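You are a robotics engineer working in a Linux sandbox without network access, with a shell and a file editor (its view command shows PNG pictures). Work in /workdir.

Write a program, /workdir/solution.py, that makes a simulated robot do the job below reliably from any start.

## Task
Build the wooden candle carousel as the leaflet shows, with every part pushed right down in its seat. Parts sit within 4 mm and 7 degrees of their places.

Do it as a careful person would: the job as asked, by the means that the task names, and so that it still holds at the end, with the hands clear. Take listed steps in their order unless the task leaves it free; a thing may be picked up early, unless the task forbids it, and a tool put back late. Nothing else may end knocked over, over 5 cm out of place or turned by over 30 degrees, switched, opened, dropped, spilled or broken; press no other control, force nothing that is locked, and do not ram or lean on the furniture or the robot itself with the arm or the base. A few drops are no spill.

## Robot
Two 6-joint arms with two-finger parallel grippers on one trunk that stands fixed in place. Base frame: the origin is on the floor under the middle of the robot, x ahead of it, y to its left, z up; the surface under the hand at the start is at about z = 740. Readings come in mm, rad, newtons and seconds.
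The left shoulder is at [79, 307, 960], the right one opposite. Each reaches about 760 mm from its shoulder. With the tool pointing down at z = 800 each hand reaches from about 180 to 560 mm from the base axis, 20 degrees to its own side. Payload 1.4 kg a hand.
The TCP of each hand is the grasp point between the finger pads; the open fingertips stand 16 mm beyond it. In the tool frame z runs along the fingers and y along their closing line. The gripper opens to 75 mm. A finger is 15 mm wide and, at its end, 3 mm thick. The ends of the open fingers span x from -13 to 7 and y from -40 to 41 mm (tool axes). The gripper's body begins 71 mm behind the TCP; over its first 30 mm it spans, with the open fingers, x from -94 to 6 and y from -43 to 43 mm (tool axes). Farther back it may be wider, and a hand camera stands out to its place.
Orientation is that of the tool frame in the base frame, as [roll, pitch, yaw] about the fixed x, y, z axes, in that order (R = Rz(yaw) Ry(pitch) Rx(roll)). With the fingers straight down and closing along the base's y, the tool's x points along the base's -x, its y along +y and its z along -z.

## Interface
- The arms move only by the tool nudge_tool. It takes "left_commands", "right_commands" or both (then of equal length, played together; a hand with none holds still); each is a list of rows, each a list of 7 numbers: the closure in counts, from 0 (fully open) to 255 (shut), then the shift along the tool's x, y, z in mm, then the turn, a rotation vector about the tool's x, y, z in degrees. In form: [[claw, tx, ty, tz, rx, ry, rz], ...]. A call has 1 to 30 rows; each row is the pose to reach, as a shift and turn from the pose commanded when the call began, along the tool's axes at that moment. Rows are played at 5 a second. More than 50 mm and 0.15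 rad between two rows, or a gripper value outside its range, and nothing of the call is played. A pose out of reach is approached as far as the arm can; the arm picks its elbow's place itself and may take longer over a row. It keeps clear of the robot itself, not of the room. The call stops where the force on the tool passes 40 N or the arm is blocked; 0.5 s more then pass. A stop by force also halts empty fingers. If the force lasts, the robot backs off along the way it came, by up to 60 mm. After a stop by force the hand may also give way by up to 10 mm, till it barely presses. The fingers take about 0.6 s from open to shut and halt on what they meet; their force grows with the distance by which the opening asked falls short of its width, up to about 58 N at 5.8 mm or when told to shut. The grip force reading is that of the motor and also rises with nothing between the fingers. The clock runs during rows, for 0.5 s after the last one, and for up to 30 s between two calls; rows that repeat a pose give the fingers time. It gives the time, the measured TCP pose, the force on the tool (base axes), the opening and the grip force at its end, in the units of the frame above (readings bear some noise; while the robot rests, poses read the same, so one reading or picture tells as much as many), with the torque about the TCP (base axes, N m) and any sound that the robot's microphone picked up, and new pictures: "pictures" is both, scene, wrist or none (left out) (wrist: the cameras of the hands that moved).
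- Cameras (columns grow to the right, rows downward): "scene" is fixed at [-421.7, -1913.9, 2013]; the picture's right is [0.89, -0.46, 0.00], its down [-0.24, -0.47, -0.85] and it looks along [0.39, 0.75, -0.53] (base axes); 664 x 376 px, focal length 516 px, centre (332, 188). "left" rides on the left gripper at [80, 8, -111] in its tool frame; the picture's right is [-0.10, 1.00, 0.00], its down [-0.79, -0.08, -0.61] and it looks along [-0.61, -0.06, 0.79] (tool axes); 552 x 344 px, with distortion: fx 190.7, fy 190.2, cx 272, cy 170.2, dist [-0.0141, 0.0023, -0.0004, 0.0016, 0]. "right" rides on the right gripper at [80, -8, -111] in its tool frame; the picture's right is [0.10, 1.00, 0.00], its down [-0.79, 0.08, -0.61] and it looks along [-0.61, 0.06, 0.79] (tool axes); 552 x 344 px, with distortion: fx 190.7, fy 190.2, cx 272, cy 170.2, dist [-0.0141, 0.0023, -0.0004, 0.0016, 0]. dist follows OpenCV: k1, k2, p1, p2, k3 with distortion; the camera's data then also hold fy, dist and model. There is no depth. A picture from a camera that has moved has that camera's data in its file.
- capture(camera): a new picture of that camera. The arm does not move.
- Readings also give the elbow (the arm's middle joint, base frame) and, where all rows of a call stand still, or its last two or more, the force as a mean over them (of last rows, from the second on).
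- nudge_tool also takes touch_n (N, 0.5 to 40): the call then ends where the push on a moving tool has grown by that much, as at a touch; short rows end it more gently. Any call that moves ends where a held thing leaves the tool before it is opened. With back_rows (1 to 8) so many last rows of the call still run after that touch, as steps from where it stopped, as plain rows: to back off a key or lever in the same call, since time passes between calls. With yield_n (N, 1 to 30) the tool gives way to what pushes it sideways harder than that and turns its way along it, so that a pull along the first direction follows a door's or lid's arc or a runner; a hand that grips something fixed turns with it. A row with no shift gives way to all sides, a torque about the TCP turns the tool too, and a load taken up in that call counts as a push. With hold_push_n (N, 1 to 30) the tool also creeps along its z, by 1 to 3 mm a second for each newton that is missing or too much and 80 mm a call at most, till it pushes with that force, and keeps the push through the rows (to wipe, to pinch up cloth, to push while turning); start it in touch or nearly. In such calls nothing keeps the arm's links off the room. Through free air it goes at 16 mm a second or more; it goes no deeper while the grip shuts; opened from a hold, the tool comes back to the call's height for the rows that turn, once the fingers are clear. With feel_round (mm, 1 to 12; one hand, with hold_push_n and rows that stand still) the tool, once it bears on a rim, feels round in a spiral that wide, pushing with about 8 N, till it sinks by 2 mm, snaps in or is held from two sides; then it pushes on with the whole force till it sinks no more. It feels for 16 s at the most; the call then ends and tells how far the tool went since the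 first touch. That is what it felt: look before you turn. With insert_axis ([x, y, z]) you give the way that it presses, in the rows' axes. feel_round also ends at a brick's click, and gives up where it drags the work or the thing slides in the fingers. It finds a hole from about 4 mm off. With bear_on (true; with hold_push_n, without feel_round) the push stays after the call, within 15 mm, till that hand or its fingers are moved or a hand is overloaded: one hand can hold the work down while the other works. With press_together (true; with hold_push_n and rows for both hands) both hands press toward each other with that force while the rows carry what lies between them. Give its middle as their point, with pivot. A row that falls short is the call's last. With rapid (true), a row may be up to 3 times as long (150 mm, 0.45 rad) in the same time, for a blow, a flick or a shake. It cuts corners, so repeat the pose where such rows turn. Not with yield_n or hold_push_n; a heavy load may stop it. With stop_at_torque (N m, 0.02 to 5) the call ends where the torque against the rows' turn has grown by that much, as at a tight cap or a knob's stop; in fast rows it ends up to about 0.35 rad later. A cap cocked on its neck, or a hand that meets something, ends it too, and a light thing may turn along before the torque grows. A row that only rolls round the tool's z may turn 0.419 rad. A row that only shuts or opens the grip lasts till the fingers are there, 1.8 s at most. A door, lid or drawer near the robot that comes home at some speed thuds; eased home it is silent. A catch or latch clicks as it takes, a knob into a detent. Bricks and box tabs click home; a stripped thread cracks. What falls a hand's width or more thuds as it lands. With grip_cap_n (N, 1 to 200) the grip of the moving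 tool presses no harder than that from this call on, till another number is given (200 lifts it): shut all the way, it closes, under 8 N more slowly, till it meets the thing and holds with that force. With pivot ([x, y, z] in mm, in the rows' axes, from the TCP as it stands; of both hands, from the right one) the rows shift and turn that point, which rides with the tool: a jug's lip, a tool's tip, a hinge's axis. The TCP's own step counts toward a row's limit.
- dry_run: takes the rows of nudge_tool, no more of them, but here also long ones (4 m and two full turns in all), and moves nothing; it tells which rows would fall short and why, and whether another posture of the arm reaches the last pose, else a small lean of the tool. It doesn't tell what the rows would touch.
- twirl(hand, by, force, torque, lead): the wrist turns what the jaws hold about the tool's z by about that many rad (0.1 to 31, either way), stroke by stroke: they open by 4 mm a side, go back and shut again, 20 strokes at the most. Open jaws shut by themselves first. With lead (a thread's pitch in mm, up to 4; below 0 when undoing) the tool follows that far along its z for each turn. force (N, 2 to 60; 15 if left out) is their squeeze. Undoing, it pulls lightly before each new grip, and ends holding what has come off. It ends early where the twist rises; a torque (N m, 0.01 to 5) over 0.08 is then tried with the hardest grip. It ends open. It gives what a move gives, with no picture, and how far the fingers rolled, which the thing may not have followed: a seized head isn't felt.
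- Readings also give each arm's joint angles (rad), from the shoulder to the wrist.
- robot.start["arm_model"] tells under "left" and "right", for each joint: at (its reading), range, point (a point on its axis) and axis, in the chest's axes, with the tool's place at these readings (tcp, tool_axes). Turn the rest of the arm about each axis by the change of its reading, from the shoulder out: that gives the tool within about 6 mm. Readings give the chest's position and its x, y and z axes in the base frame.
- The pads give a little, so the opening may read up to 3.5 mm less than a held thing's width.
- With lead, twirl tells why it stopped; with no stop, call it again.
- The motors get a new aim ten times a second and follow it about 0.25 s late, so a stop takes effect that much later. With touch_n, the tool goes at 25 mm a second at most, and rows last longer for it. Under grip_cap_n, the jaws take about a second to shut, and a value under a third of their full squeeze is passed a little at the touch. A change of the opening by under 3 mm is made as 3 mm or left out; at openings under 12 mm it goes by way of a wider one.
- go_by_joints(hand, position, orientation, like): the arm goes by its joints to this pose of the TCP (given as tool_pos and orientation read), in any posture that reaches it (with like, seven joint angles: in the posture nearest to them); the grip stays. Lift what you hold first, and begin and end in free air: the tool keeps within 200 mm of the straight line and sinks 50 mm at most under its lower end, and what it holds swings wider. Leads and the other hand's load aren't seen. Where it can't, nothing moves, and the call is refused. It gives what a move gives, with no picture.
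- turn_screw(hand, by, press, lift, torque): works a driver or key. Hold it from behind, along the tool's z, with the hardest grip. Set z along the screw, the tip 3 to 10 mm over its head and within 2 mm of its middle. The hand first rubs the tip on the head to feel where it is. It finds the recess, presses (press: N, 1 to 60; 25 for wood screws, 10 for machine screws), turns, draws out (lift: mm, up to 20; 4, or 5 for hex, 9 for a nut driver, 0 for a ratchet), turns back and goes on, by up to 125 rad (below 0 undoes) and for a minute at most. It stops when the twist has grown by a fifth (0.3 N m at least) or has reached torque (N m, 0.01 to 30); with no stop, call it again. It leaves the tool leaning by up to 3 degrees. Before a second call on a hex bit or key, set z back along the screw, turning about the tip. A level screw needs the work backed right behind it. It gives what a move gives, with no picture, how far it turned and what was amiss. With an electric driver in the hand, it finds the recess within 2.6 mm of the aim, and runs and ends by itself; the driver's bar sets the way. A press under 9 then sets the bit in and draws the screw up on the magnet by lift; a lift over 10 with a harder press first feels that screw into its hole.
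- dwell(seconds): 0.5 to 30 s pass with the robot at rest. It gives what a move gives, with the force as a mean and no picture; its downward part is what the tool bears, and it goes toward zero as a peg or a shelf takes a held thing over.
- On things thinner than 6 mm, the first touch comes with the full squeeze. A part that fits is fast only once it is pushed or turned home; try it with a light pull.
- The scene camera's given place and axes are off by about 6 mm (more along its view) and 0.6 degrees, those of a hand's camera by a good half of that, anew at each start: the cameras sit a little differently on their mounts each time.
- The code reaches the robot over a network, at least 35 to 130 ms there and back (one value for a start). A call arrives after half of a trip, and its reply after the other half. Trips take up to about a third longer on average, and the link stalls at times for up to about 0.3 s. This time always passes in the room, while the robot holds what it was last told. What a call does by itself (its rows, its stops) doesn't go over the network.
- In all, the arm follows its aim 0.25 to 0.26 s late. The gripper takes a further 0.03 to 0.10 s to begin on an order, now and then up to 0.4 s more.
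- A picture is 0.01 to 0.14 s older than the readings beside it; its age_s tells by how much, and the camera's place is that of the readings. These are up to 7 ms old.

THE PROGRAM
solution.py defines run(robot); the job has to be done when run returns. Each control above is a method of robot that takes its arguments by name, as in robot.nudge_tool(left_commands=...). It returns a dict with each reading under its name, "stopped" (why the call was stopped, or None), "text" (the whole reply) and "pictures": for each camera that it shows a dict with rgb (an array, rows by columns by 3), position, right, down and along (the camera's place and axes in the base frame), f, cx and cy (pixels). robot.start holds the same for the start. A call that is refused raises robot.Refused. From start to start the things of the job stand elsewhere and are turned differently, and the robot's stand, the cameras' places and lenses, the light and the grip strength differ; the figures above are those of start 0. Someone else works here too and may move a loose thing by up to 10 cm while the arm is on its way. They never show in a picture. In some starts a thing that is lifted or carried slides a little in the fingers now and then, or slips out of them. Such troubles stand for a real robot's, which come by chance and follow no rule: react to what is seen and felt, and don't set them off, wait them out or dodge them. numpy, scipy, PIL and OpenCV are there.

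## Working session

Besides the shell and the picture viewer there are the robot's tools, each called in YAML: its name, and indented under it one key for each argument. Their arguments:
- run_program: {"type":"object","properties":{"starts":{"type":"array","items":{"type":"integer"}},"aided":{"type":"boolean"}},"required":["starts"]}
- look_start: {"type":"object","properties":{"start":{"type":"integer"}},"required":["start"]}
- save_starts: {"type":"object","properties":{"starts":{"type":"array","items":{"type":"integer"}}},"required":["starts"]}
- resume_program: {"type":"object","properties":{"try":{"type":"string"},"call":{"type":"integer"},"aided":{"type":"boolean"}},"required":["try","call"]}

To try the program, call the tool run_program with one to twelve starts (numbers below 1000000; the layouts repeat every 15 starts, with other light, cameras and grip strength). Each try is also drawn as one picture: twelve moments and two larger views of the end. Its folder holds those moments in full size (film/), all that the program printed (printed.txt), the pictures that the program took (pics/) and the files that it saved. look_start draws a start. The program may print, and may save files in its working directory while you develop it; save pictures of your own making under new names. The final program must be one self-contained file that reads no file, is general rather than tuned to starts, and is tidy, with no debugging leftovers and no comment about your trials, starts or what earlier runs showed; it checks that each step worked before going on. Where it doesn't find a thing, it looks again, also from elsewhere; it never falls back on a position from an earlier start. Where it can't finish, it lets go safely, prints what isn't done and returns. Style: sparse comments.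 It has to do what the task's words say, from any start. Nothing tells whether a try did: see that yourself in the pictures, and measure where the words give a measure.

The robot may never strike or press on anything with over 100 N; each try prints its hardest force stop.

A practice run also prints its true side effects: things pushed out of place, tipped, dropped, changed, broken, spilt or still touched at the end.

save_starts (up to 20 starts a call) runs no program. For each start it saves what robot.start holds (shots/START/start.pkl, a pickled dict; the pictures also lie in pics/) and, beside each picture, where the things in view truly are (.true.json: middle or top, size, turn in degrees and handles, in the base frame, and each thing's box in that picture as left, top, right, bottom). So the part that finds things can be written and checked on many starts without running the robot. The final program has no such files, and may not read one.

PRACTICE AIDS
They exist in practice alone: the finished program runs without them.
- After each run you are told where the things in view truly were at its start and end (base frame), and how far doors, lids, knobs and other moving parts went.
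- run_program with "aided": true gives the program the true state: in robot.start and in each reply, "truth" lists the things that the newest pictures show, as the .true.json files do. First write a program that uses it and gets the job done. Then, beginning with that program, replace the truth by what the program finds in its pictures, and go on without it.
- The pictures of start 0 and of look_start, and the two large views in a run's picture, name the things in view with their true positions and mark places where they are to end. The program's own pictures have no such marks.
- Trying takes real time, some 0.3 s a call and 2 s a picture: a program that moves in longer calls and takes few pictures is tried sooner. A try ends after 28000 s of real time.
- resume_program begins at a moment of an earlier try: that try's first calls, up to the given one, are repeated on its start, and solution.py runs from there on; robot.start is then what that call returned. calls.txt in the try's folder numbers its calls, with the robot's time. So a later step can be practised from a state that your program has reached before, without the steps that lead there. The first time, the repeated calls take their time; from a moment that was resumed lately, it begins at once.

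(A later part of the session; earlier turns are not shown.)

```bash
cd /workdir && cat src/15_parts.py && cat /tmp/t_tw.py && cat /tmp/t_tw2.py
```

```text
# ---------------------------------------------------------------- the kit

def slab(x, y, height, corner):
    cuts = (0, corner), (0.3 * corner, 0.3 * corner), (corner, 0)
    return Block([(sx * (x - a), sy * (y - b), z) for sx in (-1, 1) for sy in (-1, 1) for a, b in cuts for z in (0, height)])


def spokes(count, radius, z):
    return [turn(UP, 2 * np.pi * k / count) @ pose([radius, 0, z]) for k in range(count)]


class Part(Shape):
    """A shape of the kit. It looks the same in so many turns about z (0 for a round one)."""

    def __init__(self, name, turns, solids, holes=()):
        super().__init__(solids, holes)
        self.name, self.turns = name, turns


CUPS = [pose([x, y, 30.5]) for x in (-49.5, 49.5) for y in (-58, 58)]
PILLAR_HOLES, TREE_HOLES, VANE_HOLES = spokes(2, 78, 20), spokes(3, 34, 8.5), spokes(6, 21, 14.7)
BOARD_HOLES = [pose([48 * k - 120, -13, 24]) for k in range(6)]
BLADE = pose([0, 0, 7.35]) @ turn(EX, 30 * DEG)

BASE = Part("base", 2, [Round([(98, 0), (98, 20)]), Round([(8.9, 20), (8.9, 35.5)])]
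            + [Round([(10, 20), (10, 30.5)], at=c[:2, 3]) for c in CUPS],
            [round_hole([0, 0, 35.5], 4.2)] + [round_hole(h[:3, 3], 6) for h in PILLAR_HOLES]
            + [round_hole(c[:3, 3], 7.4) for c in CUPS])
SPINDLE = Part("spindle", 0, [Round([(3.9, 0), (3.9, 186), (2.7, 189)]), Round([(8.9, 34.7), (8.9, 38.8)])])
TURNTABLE = Part("turntable", 3, [Round([(50, 8.3), (50, 8.5)], WHITE), Round([(50, 0), (50, 8.3)]), Round([(11.9, 8.5), (11.9, 27)])],
                 [round_hole([0, 0, 27], 4.2)] + [round_hole(h[:3, 3], 3.4, WHITE) for h in TREE_HOLES])
TREE = Part("tree", 0, [Round([(3.15, 0), (3.15, 8)]), Round([(7.7, 8), (7.7, 13)]), Round([(13, 13), (8, 28.5)], GREEN),
                        Round([(10.6, 28.5), (5.4, 43.7)], GREEN), Round([(7.7, 43.7), (1, 62)], GREEN)])
PILLAR = Part("pillar", 0, [Round([(5.7, 0), (5.7, 14)]), Round([(8.9, 14), (8.9, 24), (7.1, 27)]),
                            Round([(7.1, 27), (8.8, 30), (7.1, 33.5)]), Round([(7.1, 33.5), (8.9, 43), (8.9, 101), (7, 112)]),
                            Round([(7, 112), (8.6, 115.5), (7, 118.5)]), Round([(7, 118.5), (8.8, 122), (8.8, 134.4)]),
                            Round([(4.9, 134.4), (4.9, 149), (3.6, 151)])])
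CANDLE = Part("candle", 0, [Round([(6.85, 0), (6.85, 62), (2.5, 69)], RED)])
CROSSBAR = Part("crossbar", 2, [slab(92, 12, 14, 8)],
                [round_hole([x, 0, 14], r) for x, r in ((-78, 5.3), (0, 4.75), (78, 5.3))])
HUB = Part("hub", 6, [Round([(29, 0), (29, 14.7)], RED), Round([(9, 14.7), (9, 23.7), (4.9, 28)]),
                      Round([(4.9, 28), (6.9, 33.4), (3.7, 39)])], [square_hole(h, 8, RED) for h in VANE_HOLES])
VANE = Part("vane", 1, [box((-3.75, 3.75), (-3.75, 3.75), (-14, 0)), box((-3.75, 45.7), (-4.73, 4.73), (0, 12.7)),
                        Block(apply(BLADE, [(x, s * w, z) for x, w in ((30, 8.1), (84.2, 20.2), (90.2, 13.2))
                                            for s in (-1, 1) for z in (-1.5, 1.5)]))])
BOARD = Part("board", 1, [slab(146, 31, 24, 3)], [square_hole(h, 8.5) for h in BOARD_HOLES])
RACK = Part("rack", 1, [slab(126, 52, 24, 3)], [round_hole([x, -30, 24], 3.5) for x in (-52, 0, 52)])
STORED = {SPINDLE: (RACK, [pose([0, y, 4]) for y in (-30, 30)]),
          PILLAR: (RACK, [pose([x, y, 10]) for x in (-52, 52) for y in (-30, 30)]),
          CANDLE: (RACK, [pose([x, y, 4]) for x in (-104, 104) for y in (-30, 30)]),
          VANE: (BOARD, [turn(UP, a) @ h @ pose(UP * 1.7) @ turn(UP, b * DEG)
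                         for h in BOARD_HOLES for a in (0, np.pi) for b in (-90, 90)])}
KIT = {BASE: 1, RACK: 1, BOARD: 1, SPINDLE: 1, PILLAR: 2, CANDLE: 4, TURNTABLE: 1, HUB: 1, TREE: 3, CROSSBAR: 1, VANE: 6}


def resting(part, up, above=0.0):
    """The part on the table, with this one of its directions upward."""
    up = unit(up)
    T = pose(R=rotation(unit(np.cross(up, UP) + 1e-9 * EX) * np.arccos(up[2]))) @ pose(-part.middle)
    return shifted(T, UP * (TABLE + above - apply(T, part.corners)[:, 2].min()))


ON_BLADE, ON_SIDE, ON_BACK = np.array([(-0.213, -0.489, 0.846), (0.139, -0.988, 0.069), (0, 0.27, -0.96)])
REVERSED = {part: pose(UP * z) @ turn(EX, np.pi)
            for part, z in ((VANE, 13.7), (HUB, 14.7), (TURNTABLE, 8.5), (PILLAR, 150), (CANDLE, 65), (SPINDLE, 189))}
LYING = {TREE: (1, 0, -0.14), CANDLE: EX, PILLAR: EX, SPINDLE: (1, 0, 0.035)}
TIPS = {VANE: np.array([0, 0, -14.0])}


class Step:
    """A step of the leaflet: the seats of a part in its holder, how far it travels into them, and the last push (N)."""

    def __init__(self, part, holder, seats, depth, push, guides):
        self.part, self.holder, self.seats, self.depth, self.push, self.guides = part, holder, seats, depth, push, guides
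        count = {CROSSBAR: 2, VANE: 1}.get(part, 36)
        self.turns, self.lift = turn(UP, 2 * np.pi * np.arange(count) / count), depth + 16
        more = {TURNTABLE: [UP * 27], CROSSBAR: [(-78, 0, 16.6), (78, 0, 16.6)]}.get(part, [])
        self.mouths = np.array([TIPS.get(part, ORIGIN) + UP * depth, *more])


def sunk(holes, depth):
    return [hole @ pose(-UP * depth) for hole in holes]


STEPS = [Step(SPINDLE, BASE, [pose(UP * 4.3)], 31.2, 7, [BASE]),
         Step(TURNTABLE, BASE, [pose(UP * 43.2)], 150, 4, [BASE, SPINDLE]),
         Step(TREE, TURNTABLE, sunk(TREE_HOLES, 8), 8, 6, [BASE, TURNTABLE, SPINDLE, TREE]),
         Step(PILLAR, BASE, sunk(PILLAR_HOLES, 14), 14, 8, [BASE]),
         Step(CANDLE, BASE, sunk(CUPS, 10.5), 10.5, 8, [BASE]),
         Step(CROSSBAR, BASE, [pose(UP * 140.4)], 53, 7, [BASE, SPINDLE, PILLAR]),
         Step(HUB, BASE, [pose(UP * 172)], 21.3, 5, [BASE, SPINDLE, CROSSBAR]),
         Step(VANE, HUB, VANE_HOLES, 14, 5, [BASE, HUB, VANE])]
STEP_OF = {step.part: step for step in STEPS}
PEGS = {SPINDLE: (0.15, 1.8, 3), TREE: (0.17, 1.4, 2), PILLAR: (0.15, 2, 3), CANDLE: (0.15, 2, 2.5)}  # lean, lead (mm), push (N)
WHEELS = TURNTABLE, HUB
BUILT = {s.part: (s.holder, [seat @ T for seat in s.seats for T in s.turns[:36 // s.part.turns if s.part in WHEELS else 1]]) for s in STEPS}
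exec(open('/workdir/dev/ck.py').read().split("if __name__")[0])
for n in (233,234,235,238,239,240,241,242,244,246):
    j=load(f'/workdir/runs/039_start33/v{n:04d}.pkl'); h=j.world.all(HUB)[0]
    s=j.see([j.v],[h]).get(h,1); print(n,h.place[:3,2].round(2),j.turn_over(h,[j.v],s),h.place[:3,2].round(2),h.middle.round())
j=load('/workdir/runs/039_start33/v0241.pkl'); h=j.world.all(HUB)[0]; j.turn_over(h,[j.v],.47); step=STEP_OF[HUB]; base,=j.mounted(BASE)
seats,cost=j.open_seats(step); print(show(*j.direct(step,[h],base.place@seats,cost))); p,_=j.indirect(step,[h]); print(show(p,h),p.lying[:3,2])
exec(open('/workdir/dev/ck.py').read().split("if __name__")[0])
ims=[]
for n in (238,240,241):
    j=load(f'/workdir/runs/039_start33/v{n:04d}.pkl'); h=j.world.all(HUB)[0]; others=j.world.bodies([h]); v=j.v
    s=j.see([j.v],[h]).get(h,1)
    fits=[examine(HUB,g,[v],others,leeway(HUB)) for g in h.place@REVERSED[HUB]@turn(UP,np.arange(0,60,7.5)*DEG)]
    print([round(f[1],2) for f in fits]); T=max(fits,key=lambda f:f[1])[0]
    o=Outline(v,HUB,T,others); o.measure(); _,w=o.nearest(np.zeros(len(o.P)),.9)
    c=v.project(apply(T,HUB.middle)[None])[0].astype(int); im=cv2.resize(v.rgb[max(c[1]-40,0):c[1]+40,c[0]-40:c[0]+40,::-1],None,fx=6,fy=6,interpolation=cv2.INTER_CUBIC)
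    for p,k,ww in zip(o.uv,o.kind,w): cv2.circle(im,tuple(((p-[c[0]-40,max(c[1]-40,0)]+.5)*6).astype(int)),2,(0,255,0) if ww>.4 else (255,0,0) if k==2 else (0,255,255),-1)
    ims.append(cv2.resize(im,(480,480)))
cv2.imwrite('/workdir/v/a.png',np.hstack(ims))
```

```bash
cd /workdir && cat src/20_view.py src/35_fit.py src/62_find.py
```

```text
# ---------------------------------------------------------------- pictures

BARE = 4


def ramp(x, low, high):
    return np.clip((x - low) / (high - low), 0, 1)


def sample(image, uv, how=cv2.INTER_LINEAR):
    shape = uv.shape[:-1]
    flat = uv.reshape(-1, 2).astype(np.float32)
    grid = np.resize(flat, (len(flat) // 512 + 1, 512, 2))
    out = cv2.remap(image, grid, None, how, borderMode=cv2.BORDER_REPLICATE)
    return out.reshape((-1,) + image.shape[2:])[:len(flat)].reshape(shape + image.shape[2:])


def edges(rgb, contrast):
    """Strength and doubled direction of the edges, as two numbers a pixel."""
    image = cv2.GaussianBlur(rgb.astype(np.float32), (0, 0), 0.6)
    gx, gy = (cv2.Scharr(image, -1, *d, scale=1 / 32) for d in ((1, 0), (0, 1)))
    xx, yy, xy, light = (cv2.transform(a, np.ones((1, 3))) for a in (gx * gx, gy * gy, gx * gy, image))
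    return np.dstack([xx - yy, 2 * xy]) / (xx + yy + (contrast * (light / 3 + 60)) ** 2)[..., None]


class View:
    """A hand camera's picture with the arm's state."""

    def __init__(self, picture, chain, q, play, opening):
        self.chain, self.q, self.play, self.opening = chain, q, play, opening
        self.rgb = np.asarray(picture["rgb"])
        self.lens = np.array([picture["f"], picture.get("fy", picture["f"]), picture["cx"], picture["cy"]])
        self.dist = np.array(picture.get("dist", np.zeros(5)), float)
        self.rest = chain.error[REST].copy()
        self.other_hand = hand_bodies(chain.other.place, chain.other.opening)
        self.update()

    def update(self):
        e = self.chain.error.copy()
        e[REST] = self.rest
        self.hand = self.chain.hand(self.q, self.play, e)
        self.camera = self.hand @ self.chain.mount()
        self.eye = self.camera[:3, 3]
        self.focal, self.centre = self.lens[:2] * (1 + e[LENS][0]), self.lens[2:] + e[LENS][1:]

    def jacobian(self):
        """The camera's shift, turn and lens by the arm's errors."""
        return np.r_[self.chain.error_jacobian(self.q, self.play, True), np.eye(ERRORS)[LENS]]

    def project(self, P):
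        X = (P - self.eye) @ self.camera[:3, :3]
        z = np.maximum(X[..., 2], 1e-3)
        x, y = np.clip(X[..., 0] / z, -9, 9), np.clip(X[..., 1] / z, -9, 9)
        k1, k2, p1, p2 = self.dist[:4]
        r2 = np.minimum(x * x + y * y, 6)
        g = 1 + r2 * (k1 + r2 * k2)
        return np.stack([x * g + 2 * p1 * x * y + p2 * (r2 + 2 * x * x),
                         y * g + 2 * p2 * x * y + p1 * (r2 + 2 * y * y)], -1) * self.focal + self.centre

    def rays(self, uv):
        flat = ((np.asarray(uv, float) - self.centre) / self.focal).reshape(-1, 1, 2)
        xy = cv2.undistortPoints(flat, np.eye(3), self.dist).reshape(-1, 2)
        return unit(np.c_[xy, np.ones(len(xy))]) @ self.camera[:3, :3].T

    def on_plane(self, uv, z):
        d = self.rays(uv)
        return self.eye + d * ((z - self.eye[2]) / np.minimum(d[:, 2], -0.02))[:, None]

    def inside(self, uv, margin=2):
        size = np.array(self.rgb.shape[1::-1]) - 1
        return ((uv > margin) & (uv < size - margin)).all(-1)

    def slopes(self, P, normal):
        """How the picture of P moves along normal with P, and with the camera's shift, turn and lens."""
        uv = self.project(P)
        g = np.stack([((self.project(P + 0.01 * e) - uv) * normal).sum(-1) / 0.01 for e in np.eye(3)], -1)
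        return g, np.c_[-g, np.cross(g, P - self.eye), ((uv - self.centre) * normal).sum(-1), normal]

    def hand_bodies(self):
        return hand_bodies(self.hand, self.opening)[:3] + self.other_hand

    def clear_of_hand(self):
        uv = np.stack(np.meshgrid(np.arange(0, self.rgb.shape[1], 4), np.arange(0, self.rgb.shape[0], 4)), -1)
        hidden = hides(self.hand_bodies(), self.eye, self.eye + 300 * self.rays(uv.reshape(-1, 2)), 3)
        mask = cv2.resize((~hidden).reshape(uv.shape[:2]).astype(np.uint8), self.rgb.shape[1::-1])
        return cv2.erode(mask, np.ones((11, 11)))

    def covered(self, bodies):
        mask = np.zeros(self.rgb.shape[:2], np.uint8)
        for shape, T in bodies:
            for corners in shape.hulls:
                P = apply(T, corners)
                if ((P - self.eye) @ self.camera[:3, 2]).min() > 20:
                    cv2.fillConvexPoly(mask, cv2.convexHull(self.project(P).round().astype(np.int32)), 1)
        return mask

    def sight(self, P):
        """How well the view shows these points: 0 where it doesn't, more from nearby and from above."""
        uv, d = self.project(P), self.eye - P
        return self.inside(uv, 6) * sample(self.clear_of_hand, uv) * (0.3 + unit(d)[..., 2].clip(0)) * (300 / norm(d)) ** 2

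    def colours(self):
        """How much each pixel looks like wood, red, green, white and bare table."""
        image = cv2.GaussianBlur(self.rgb.astype(np.float32), (0, 0), 0.7)
        uv = np.stack(np.meshgrid(np.arange(4, image.shape[1], 8), np.arange(4, image.shape[0], 8)), -1)
        ground, seen = self.on_plane(uv.reshape(-1, 2), TABLE), sample(image, uv)
        plain = (abs(ground[:, 0] - 430) < 330) & ~hides(self.hand_bodies(), self.eye, ground, 3)
        plain = plain.reshape(uv.shape[:2]) & (np.ptp(seen / self.chain.cast, axis=2) < 0.09 * (seen.mean(2) + 10))
        table = np.clip(np.median(seen[plain], 0), 30, 170) if plain.sum() > 20 else 90 * self.chain.cast
        level = shine = seen.mean(2) / table.mean()
        for limit in (9, 1.35, 1.2, 1.15, 1.15):
            weight = (plain & (level < limit * shine)).astype(np.float32)
            shine = ((cv2.GaussianBlur(level * weight, (0, 0), 5) + 0.01) / (cv2.GaussianBlur(weight, (0, 0), 5) + 0.01))
        r, g, b = np.moveaxis((image + 6) / (table + 6), -1, 0)
        light = (r + g + b) / 3
        red = ramp((r - 2 * g + b) / light, 0.25, 0.6) * ramp((r - g) / light, 0.25, 0.5)
        green = ramp((g - np.maximum(r, b)) / light, 0.06, 0.2)
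        bright = ramp(light / cv2.resize(np.clip(shine, 0.9, 1.9), light.shape[::-1]), 1.35, 1.7)
        bright = np.maximum(bright, ramp(image.min(2), 215, 245))
        warm = ramp((r - b) / light, 0.1, 0.26)
        wood = np.maximum(warm * (1 - red) * (1 - green) * ramp((g - b) / light, -0.02, 0.06), bright * 0.8)
        white = bright * (1 - ramp((r - b) / light, 0.2, 0.4))
        bare = (1 - ramp(np.maximum(abs(r - b), abs(g - (r + b) / 2)) / light, 0.08, 0.22)) * (1 - bright)
        return (np.dstack([wood, red, green, white, bare]) * 255).astype(np.uint8)

    @functools.lru_cache(20)
    def edge_map(self, blur):
        if not blur:
            return edges(self.rgb, 0.1)
        return cv2.GaussianBlur(self.edge_map(0), (0, 0), blur) * np.hypot(1, 0.7 * blur)


def colour_cast(views):
    """The colour of the table in front of the robot, at a brightness of 1."""
    P = np.stack(np.meshgrid(np.arange(220, 660, 20), np.arange(-300, 320, 20), TABLE), -1).reshape(-1, 3)
    seen = np.concatenate([sample(view.rgb, view.project(P))[view.sight(P) > 0] for view in views]) + 1.0
    tints = seen / seen.mean(1, keepdims=True)
    off = norm(tints - np.median(tints, 0))
    return tints[off < np.median(off)].mean(0)


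# ---------------------------------------------------------------- fitting shapes to pictures

PROBES = np.arange(-5, 5.1, 0.5)
PICTURE_SPREAD = np.array([0.15, 0.15, 0.3])  # px: shift and swelling of one thing in one picture


class Outline:
    """The edges of a placed shape that a view shows, with the picture's edges near them."""

    def __init__(self, view, shape, T, others, spacing=2.5, only_holes=False):
        eye = apply(inv(T), view.eye)
        rows = shape.outline(eye)
        rows = rows[rows[:, 10] == 1] if only_holes else rows
        P = apply(T, rows[:, :3])
        uv = view.project(P)
        along, out = (view.project(P + 0.1 * rows[:, k:k + 3] @ T[:3, :3].T) - uv for k in (3, 6))
        normal = unit(along[:, ::-1] * [1, -1])
        normal *= np.where((normal * out).sum(1) < 0, -1, 1)[:, None]
        k = np.nonzero(view.inside(uv, 5))[0]
        k = k[~shape.hides(eye, rows[k, :3])]
        k = k[np.unique(np.floor(np.c_[uv[k] / spacing, normal[k] * 1.4 + 0.5]) @ [1, 1e3, 1e6, 1e7], return_index=True)[1]]
        k = k[~hides(others, view.eye, P[k], 0.7) & ~hides(view.hand_bodies(), view.eye, P[k], 1.2)]
        self.view, self.P, self.uv, self.normal = view, P[k], uv[k], normal[k]
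        self.colour, self.kind = rows[k, 9].astype(int), rows[k, 10].astype(int)

    def measure(self):
        """Finds, along each normal, where the picture's edges lie and how well they suit."""
        grid = self.uv[:, None] + PROBES[:, None] * self.normal[:, None]
        along = 0.7 * self.normal[:, None, ::-1] * [1, -1]
        image = self.view.rgb.astype(np.float32)
        profile = sum(sample(image, grid + s * along, cv2.INTER_CUBIC) for s in (-1, 0, 1)) / 3
        change = profile[:, 2:] - profile[:, :-2]
        steep = norm(change)
        before, here, after = steep[:, :-2], steep[:, 1:-1], steep[:, 2:]
        self.places = PROBES[2:-2] + 0.25 * (after - before) / np.maximum(2 * here - before - after, 1e-6)
        self.merit = ((here > before) & (here >= after)) * here ** 2 / (here ** 2 + (0.08 * profile[:, 2:-2].mean(2) + 5) ** 2)
        inner = sample(self.view.colours, grid[:, 2:-2] - 1.5 * self.normal[:, None]) / 255
        own = np.take_along_axis(inner, self.colour[:, None, None], 2)[..., 0]
        light = np.pad(profile.mean(2) + 10, ((0, 0), (1, 1)), "edge")
        pale = ramp(light[:, :-6] / light[:, 6:], 1.15, 1.4) * (1 - inner[..., RED]) * (1 - inner[..., GREEN])
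        own = np.maximum(own, 0.75 * pale * np.isin(self.colour, (WOOD, WHITE))[:, None])
        darker = change[:, 1:-1].sum(2) < 0
        kind = self.kind[:, None]
        self.merit *= (0.25 + 0.75 * own) * np.where(kind == 1, darker, np.where(kind == 2, 0.5, 1))

    def nearest(self, shift, scale):
        weight = self.merit * (1 + ((self.places - shift[:, None]) / scale) ** 2) ** -2
        best, each = weight.argmax(1), np.arange(len(weight))
        return self.places[each, best], weight[each, best]


def align(shapes, expected, guesses, views, others, spread, rounds=2):
    """Fits the shapes' places and the cameras to the edges, from the guesses on.

    spread is the covariance of the shapes' twists (6 each) and the cameras' (9 each). Gives the
    places, the normal equations of these unknowns and, for each shape and view, how many edge
    points were looked for and how many found.
    """
    n, places = len(spread), list(guesses)
    change = np.zeros(n)
    for turn_ in range(rounds):
        terms = []
        for (i, shape), (j, view) in itertools.product(enumerate(shapes), enumerate(views)):
            around = others + [body for k, body in enumerate(zip(shapes, places)) if k != i]
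            o = Outline(view, shape, places[i], around)
            if len(o.P) < 6:
                continue
            o.measure()
            g, by_camera = view.slopes(o.P, o.normal)
            J = np.c_[g, np.cross(o.P - places[i][:3, 3], g), by_camera, o.normal, o.kind != 2]
            change[6 * i:6 * i + 6] = offset(places[i], expected[i])
            columns = np.r_[6 * i + np.arange(6), 6 * len(shapes) + 9 * j + np.arange(9)]
            terms.append((i, j, o, J, columns, J[:, :6] @ change[6 * i:6 * i + 6], np.zeros(3)))
        for scale in (3, 2.2, 1.6, 1.2, 1, 0.9)[3 * bool(turn_):]:
            H, g, seen = np.zeros((n, n)), np.zeros(n), np.zeros((len(shapes), len(views), 2))
            for i, j, o, J, columns, made, blur in terms:
                place, weight = o.nearest(J @ np.r_[change[columns], blur] - made, scale)
                seen[i, j] = (o.kind < 2).sum(), weight[o.kind < 2].sum()
                weight = weight / 0.5 ** 2
                Hk, gk = J.T @ (J * weight[:, None]), J.T @ (weight * (place + made))
                loose = np.linalg.inv(Hk[15:, 15:] + np.diag(PICTURE_SPREAD ** -2))
                blur[:] = loose @ (gk[15:] - Hk[15:, :15] @ change[columns])
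                H[np.ix_(columns, columns)] += Hk[:15, :15] - Hk[:15, 15:] @ loose @ Hk[15:, :15]
                g[columns] += gk[:15] - Hk[:15, 15:] @ loose @ gk[15:]
            change = spread @ np.linalg.solve(np.eye(n) + H @ spread, g)
        places = [moved(T, change[6 * i:6 * i + 6]) for i, T in enumerate(expected)]
    return places, H, g, seen


def likeness(outlines, T, trials, blur):
    """How well the pictures suit each of the trial places, for outlines that were drawn at T."""
    total, count = np.zeros(len(trials)), 1e-3
    for o in outlines:
        uv = o.view.project(apply(trials @ inv(T), o.P))
        nx, ny = o.normal.T
        edge = sample(o.view.edge_map(blur), uv)
        edge = np.maximum(edge[..., 0] * (nx * nx - ny * ny) + edge[..., 1] * 2 * nx * ny, 0)
        inner = sample(o.view.colours, uv - 1.3 * o.normal) / 255
        own = np.take_along_axis(inner, o.colour[None, :, None], 2)[..., 0]
        total += ((edge * (0.4 + 0.6 * own) + 0.25 * (own - inner[..., BARE])) * (o.kind < 2)).sum(1)
        count += (o.kind < 2).sum()
    return total / count


def intrusion(part, places, solids):
    """How deep the part would lie in the table or in one of the solids."""
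    P = apply(places, coarse(part, 6)).astype(np.float32)
    depths = [-shape.gap(apply(inv(T), P)).min(-1) for shape, T in solids
              if norm(apply(T, shape.middle) - P.mean((0, 1))) < shape.radius + part.radius]
    return np.max(depths + [TABLE - apply(places, part.corners)[..., 2].min(-1)], 0)


def search(bodies, views, others, spread, blurs=(4, 2.5, 2.5, 1.5, 1.5, 0.8), solids=None):
    """Moves the bodies as one to where they suit the pictures best. spread is the covariance of the first one's twist."""
    origin = T = bodies[0][1]
    for blur in blurs:
        placed = [(shape, T @ inv(origin) @ at) for shape, at in bodies]
        outlines = [Outline(view, *body, others + placed[:k] + placed[k + 1:], 3 + 1.5 * np.sqrt(blur * body[0].radius / 30))
                    for view in views for k, body in enumerate(placed)]
        twists = RANDOM.multivariate_normal(np.zeros(6), spread, 300, check_valid="ignore")
        merit = likeness([o for o in outlines if len(o.P)], T, moved(T, twists), blur)
        if solids is not None:
            merit -= 0.02 * np.maximum(intrusion(bodies[0][0], moved(T, twists), solids) - 1.5, 0)
        best = twists[np.argsort(-merit)[:20]]
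        T, spread = moved(T, best[:6].mean(0)), 0.9 * np.cov(best.T) + 0.1 * spread
    return T


def agreement(seen):
    """The share of the edges that were found, for each shape."""
    return seen[..., 1].sum(-1) / (seen[..., 0].sum(-1) + 5)

# ---------------------------------------------------------------- finding things

CELL = 2.0
LEVELS = np.array([1, 7, 13, 19, 25, 31, 38, 46, 56])
WORKPLACE = (180, -860), (860, 860)
SEATED = np.array([1.2, 1.2, 0.8, 0.015, 0.015, 0.03])
EASE = {TREE: 1.3}  # dark on dark shows fewer edges


def stances(part, usual):
    """How a part may lie: as it usually does, or as it may after a fall."""
    if part is VANE and usual:
        ways = (ON_BLADE, 0), (ON_BLADE, 8), (ON_SIDE, 0), (ON_SIDE, 10), (UP, 0), (UP, 10), (ON_BLADE * [0, 1, 1], 0), (ON_BACK, 0)
        return [resting(part, up, above) for up, above in ways]
    if part is VANE:
        ups = [(0.15, 0.99, 0), (0, 0.72, -0.69), (0.2, -0.3, 0.9), (-0.1, -0.85, 0.5), ON_BLADE, ON_SIDE, ON_BACK]
        return [resting(part, up, above) for up in ups for above in (4, 20)]
    lying = [LYING[part]] if part in LYING else []
    if usual:
        return [resting(part, up) for up in [UP] * (part not in (SPINDLE, PILLAR)) + lying]
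    others = {CROSSBAR: [UP, EY], HUB: [UP, EX, (1, 0, -1.6)], TURNTABLE: [UP, (1, 0, -2)]}.get(part, lying)
    return [resting(part, up, above) for up in others for above in (0, 20)]


@functools.cache
def leeway(part):
    return np.array([4, 4, 4, 0.22, 0.13, 0.07] if part is VANE else [3.5, 3.5, 0.5, 0.004, 0.004, 3.5 / part.radius])


def warps(view, low, size, levels):
    """For each level, the pixels that show the cells of a map, and how well."""
    axes = [a + (4 * np.arange(n // 4) + 1.5) * CELL for a, n in zip(low, size)]
    for level in levels:
        P = np.stack(np.meshgrid(*axes, TABLE + level, indexing="ij"), -1)[:, :, 0]
        yield (cv2.resize(a.astype(np.float32), size[::-1]) for a in (view.project(P), view.sight(P)))


class Relief:
    """The views laid over each other as seen from above, level by level: their colours and edges."""

    def __init__(self, views, low, high):
        self.views, self.low = views, np.array(low, float)
        self.size = tuple(int(n) * 4 for n in np.ceil((high - self.low) / (4 * CELL)))
        self.maps = np.zeros((len(LEVELS), *self.size, 7), np.float16)
        for k, level in enumerate(LEVELS):
            total, weights = np.zeros((*self.size, 7), np.float32), np.full(self.size, 1e-4, np.float32)
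            for view in views:
                (uv, sight), = warps(view, self.low, self.size, [level])
                x, y, w, h = cv2.boundingRect((sight > 0.15).astype(np.uint8))
                if w and h:
                    part = np.s_[y:y + h, x:x + w]
                    weight = cv2.erode(sight[part], np.ones((7, 7))) ** 3
                    rgb, colours = (cv2.remap(image, uv[part], None, cv2.INTER_LINEAR) for image in (view.rgb, view.colours))
                    total[part] += np.dstack([colours / np.float32(255), edges(rgb, 0.06)]) * weight[..., None]
                    weights[part] += weight
            total /= weights[..., None]
            self.maps[k] = np.dstack([cv2.GaussianBlur(total[..., :5], (0, 0), 0.7), cv2.GaussianBlur(total[..., 5:], (0, 0), 0.9)])

    def cells(self, P):
        return np.round((P[..., :2] - self.low) / CELL).astype(int)

    def erase(self, part, T):
        """Takes a known thing out of the maps."""
        for corners in part.hulls:
            P = apply(T, corners)
            rim, inner = cv2.convexHull(self.cells(P)[:, ::-1].astype(np.int32)), np.zeros(self.size, np.uint8)
            cv2.fillConvexPoly(inner, rim, 1)
            edge = cv2.polylines(inner * 0, [rim], True, 1, 3) > 0
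            for level, maps in zip(TABLE + LEVELS, self.maps):
                if level < P[:, 2].max() + 10:
                    maps[edge, 5:] *= 0.25
                if level < P[:, 2].max() - 2 + 12 * (part is VANE):
                    maps[inner > 0] = 0

    def candidates(self, part, rest, centre, reach):
        """The best yaw and score of each likely place of a part that rests like this."""
        eye = apply(inv(rest), UP * 1e4)
        rows = part.outline(eye)
        rows = rows[~part.hides(eye, rows[:, :3]) & (rows[:, 10] < 2) & (apply(rest, rows[:, :3])[:, 2] < TABLE + 66)]
        if not len(rows):
            return np.zeros((0, 4, 4)), np.zeros(0)
        rows = rows[RANDOM.permutation(len(rows))[:96]]
        P, along, out = apply(rest, rows[:, :3]), rows[:, 3:6] @ rest[:3, :3].T, rows[:, 6:9] @ rest[:3, :3].T
        normal = unit(np.cross(along, UP))
        normal *= np.sign((normal * out).sum(1))[:, None]
        level, colour = abs(P[:, 2:] - TABLE - LEVELS).argmin(1), rows[:, 9].astype(int)
        own = self.maps[int(np.median(level)), :, :, np.bincount(colour).argmax()] > 0.35
        spots = np.argwhere(cv2.dilate(own.astype(np.uint8), np.ones((9, 9)))[::2, ::2]) * 2
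        spots = spots[norm(spots * CELL + self.low - centre[:2]) < reach]
        upright = abs(rest[2, 2]) > 0.99
        turns = 1 if not upright else part.turns or 1e3
        yaws = np.linspace(0, 2 * np.pi / turns, int(2 * np.pi / turns * norm(P[:, :2]).max() / 4.5) + 1, endpoint=False)
        flat, strides = self.maps.ravel(), np.array([self.size[1], 1]) * 7
        first, scores = (spots @ strides).astype(np.int32)[:, None], np.zeros((len(yaws), len(spots)))
        for score, R in zip(scores, rotation(np.outer(yaws, UP))):
            n = normal @ R.T
            terms = [(0, 5, n[:, 1] ** 2 - n[:, 0] ** 2), (0, 6, 2 * n[:, 0] * n[:, 1]), (-3, colour, 0.35 + 0 * level),
                     (4, colour, -0.12 + 0 * level)]
            where = np.stack([np.round((P @ R.T + n * d)[:, :2] / CELL).astype(int) @ strides + level * self.maps[0].size + channel
                              for d, channel, _ in terms], 1).astype(np.int32)
            weight = np.stack([w for *_, w in terms], 1).astype(np.float32)
            k = np.arange(len(spots))
            for count in (16, len(P)):
                found = flat.take(first[k] + where[:count].ravel(), mode="clip") @ weight[:count].ravel() / min(count, len(P))
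                score[k], k = found * (count == len(P)), k[np.argsort(-found)[:len(k) // 12 + 60]]
        order = np.argsort(-scores, axis=None)[:1200]
        yaw, spot = np.unravel_index(order, scores.shape)
        return pose(np.c_[spots[spot] * CELL + self.low, 0 * spot]) @ turn(UP, yaws[yaw]) @ rest, scores.ravel()[order]

    def guesses(self, part, rests, centre, reach, count):
        places, scores = (np.concatenate(c) for c in zip(*(self.candidates(part, rest, centre, reach) for rest in rests)))
        axis = places[:, :3, 0] if part.turns else places[:, :3, 2]
        middles, chosen = apply(places, part.middle), []
        for k in np.argsort(-scores):
            if len(chosen) < count and not any(norm(middles[k] - middles[j]) < 5 + part.radius / 6 and axis[k] @ axis[j] > 0.96
                                               and places[k, :3, 2] @ places[j, :3, 2] > 0.9 for j in chosen):
                chosen.append(k)
        return places[chosen]


def best_views(views, part, T, count):
    sight = np.array([view.sight(apply(T, part.corners[::len(part.corners) // 12 + 1])).mean() for view in views])
    return [views[k] for k in np.argsort(-sight)[:count] if sight[k] > 0.25 * sight.max()]


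def twist_spread(part, T, sizes):
    """The covariance of the twist of a part that may shift and turn so much about its middle, along its level axes."""
    axes = turn(UP, np.arctan2(T[1, 0], T[0, 0]))[:3, :3]
    A = carried(-T[:3, :3] @ part.middle) @ np.kron(np.eye(2), axes) * sizes
    return A @ A.T


def examine(part, T, views, others, sizes, wide=True):
    """The place near T that suits the views best, and how well it does."""
    views, spread = best_views(views, part, T, 5), twist_spread(part, T, sizes)
    if not views:
        return T, 0.0
    others = [(shape, at) for shape, at in others if norm(at[:3, 3] - T[:3, 3]) < shape.radius + 200]
    guess = search([(part, T)], views[:4], others, spread, (2.5, 1.5, 1.5, 0.8, 0.8), others) if wide else T
    cameras = np.diag(np.tile(np.r_[[0.3] * 3, [1.2e-3] * 3, 1e-3, 0.1, 0.1] ** 2, len(views)))
    (place,), _, _, seen = align([part], [T], [guess], views, others, block_diag(spread, cameras))
    return place, agreement(seen)[0] * EASE.get(part, 1)


def overlap(a, A, b, B):
    """The share of one part's surface that lies inside the other."""
    if norm(apply(A, a.middle) - apply(B, b.middle)) > a.radius + b.radius:
        return 0.0
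    return (b.gap(apply(inv(B) @ A, coarse(a, 4))) < (3 if a is b else -1.5)).mean()


def seat_at(part, T, holders):
    """Among the bodies, the one that has a seat for the part at T."""
    for store, seats in (STORED.get(part, (None, ())), BUILT.get(part, (None, ()))):
        for k, (shape, at) in enumerate(holders):
            if shape is store and T[2, 2] > 0.99 and any(norm((at @ seat - T)[:3, 3]) < 4 for seat in seats):
                return k


def misfit(part, T, others):
    """By how much more than is usual the part lies in the table or in the air."""
    P = apply(T, coarse(part, 2.5))
    low = P[:, 2].min() - TABLE
    if low > 3:
        low = max(min([low] + [shape.gap(apply(inv(at), P)).min() for shape, at in others]), 0)
    return max(abs(low) - 3, 0)


def oddness(part, T, others):
    """How much speaks against the part lying here among the others, in shares of its edges."""
    seated = seat_at(part, T, others) is not None
    if any(overlap(part, T, *body) > 0.12 for body in others if body[0] is part or not seated):
        return 1.0
    return 0.0 if seated else misfit(part, T, others) * 3 / part.radius


def find(relief, part, count, known, centre, reach):
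    """Up to so many parts that aren't yet known: their places, and how well they suit the pictures."""
    found, tried = [], []
    for stage, least in ((STORED, 0.5 if part is VANE else 0.38), ("usual", 0.52), (BUILT, 0.47), ("usual", 0.47),
                         ("fallen", 0.47), ("wider", 0.36)):
        if len(found) == count:
            break
        others = known + [(part, T) for T, _ in found]
        if stage in (STORED, BUILT):
            store, seats = stage.get(part, (None, ()))
            tried += [examine(part, at @ seat, relief.views, others, SEATED, False) for shape, at in known if shape is store
                      for seat in seats if norm(apply(at @ seat, part.middle)[:2] - centre[:2]) < reach]
        elif stage == "wider":
            likely = [T for T, _ in sorted(tried, key=lambda t: -t[1]) if all(overlap(part, T, *body) < 0.3 for body in others)]
            tried += [examine(part, T, relief.views, others, leeway(part) * [4, 1.5, 1, 1, 1, 1.5]) for T in likely[:4] * 2]
        else:
            ways, wanted = stances(part, stage == "usual"), count - len(found) + 2
            for rests in [ways] if part is VANE else [[way] for way in ways]:
                guesses = relief.guesses(part, rests, centre, reach, wanted * (5 if part is VANE else 2))
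                tried += [examine(part, T, relief.views, others, leeway(part)) for T in guesses]
        rated = [(T, score - 0.12 * ramp(norm((T[:3, 3] - centre)[:2]), 300, 500)) for T, score in tried]
        for T, score in sorted(rated, key=lambda t: -t[1]):
            if len(found) < count and score > least and score - oddness(part, T, others) > least:
                found.append((T, score))
                others.append((part, T))
                relief.erase(part, T)
    return found


def find_kit(views, known, wanted):
    """Looks all over the table for the parts that are wanted besides the known ones."""
    relief, found = Relief(views, *WORKPLACE), []
    for body in known:
        relief.erase(*body)
    for part, count in wanted.items():
        bodies = known + [(p, T) for p, T, _ in found]
        beside = BASE if part in (RACK, BOARD) else BOARD if part in (VANE, CROSSBAR) else RACK
        centre = next((T[:3, 3] for p, T in bodies if p is beside), np.array([480, 0, TABLE]))
        for reach in (460, 2000):
            more = find(relief, part, count, bodies, centre, reach) if count else []
            found += [(part, T, score) for T, score in more]
            bodies, count = bodies + [(part, T) for T, _ in more], count - len(more)
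    return found


def find_clutter(views, known):
    """Points on all else that stands on the table. The wider a thing, the taller it is taken to be."""
    low, size = np.array([200.0, -900.0]), (360, 900)
    total = np.full((*size, 3), [0, 0.01, 0.01], np.float32)
    for view in views:
        (uv, sight), = warps(view, low, size, [4])
        open_to_view = cv2.erode(view.clear_of_hand * (1 - view.covered(known)), np.ones((5, 5)))
        seen = cv2.remap(np.dstack([view.colours[..., WHITE:], 255 * open_to_view]), uv, None, cv2.INTER_LINEAR) / 255
        total += seen * (seen[..., 2] * cv2.erode(sight, np.ones((7, 7))))[..., None]
    white, bare = np.moveaxis(total[..., :2] / total[..., 2:], -1, 0)
    taken = (bare < 0.3).astype(np.uint8)
    for part, T in known:
        for corners in part.hulls:
            rim = cv2.convexHull(((apply(T, corners)[:, :2] - low) / CELL)[:, ::-1].round().astype(np.int32))
            cv2.polylines(cv2.fillConvexPoly(taken, rim, 0), [rim], True, 0, 8)
    taken = cv2.morphologyEx(cv2.morphologyEx(taken, cv2.MORPH_OPEN, np.ones((2, 2))), cv2.MORPH_CLOSE, np.ones((5, 5)))
    patches, count = ndimage.label(taken)
    sheets = np.zeros(size, np.uint8)
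    for k in np.nonzero(ndimage.sum_labels(white, patches, np.arange(count) + 1) * CELL ** 2 > 8000)[0]:
        cv2.fillConvexPoly(sheets, cv2.convexHull(np.argwhere(patches == k + 1)[:, ::-1].astype(np.int32)), 1)
    height = np.maximum(np.minimum(2.5 * ndimage.distance_transform_edt(taken, CELL) + 12 * taken, 150),
                        np.minimum(3.2 * ndimage.distance_transform_edt(sheets, (CELL, 4 * CELL)), 270))
    points = []
    for z in range(6, 270, 8):
        shell = (height > z) & (cv2.erode(height, np.ones((3, 3))) <= z + 8)
        points.append(thinned(table_of(np.argwhere(shell) * CELL + low, TABLE + z), 7 + z / 14))
    return np.concatenate(points)
```

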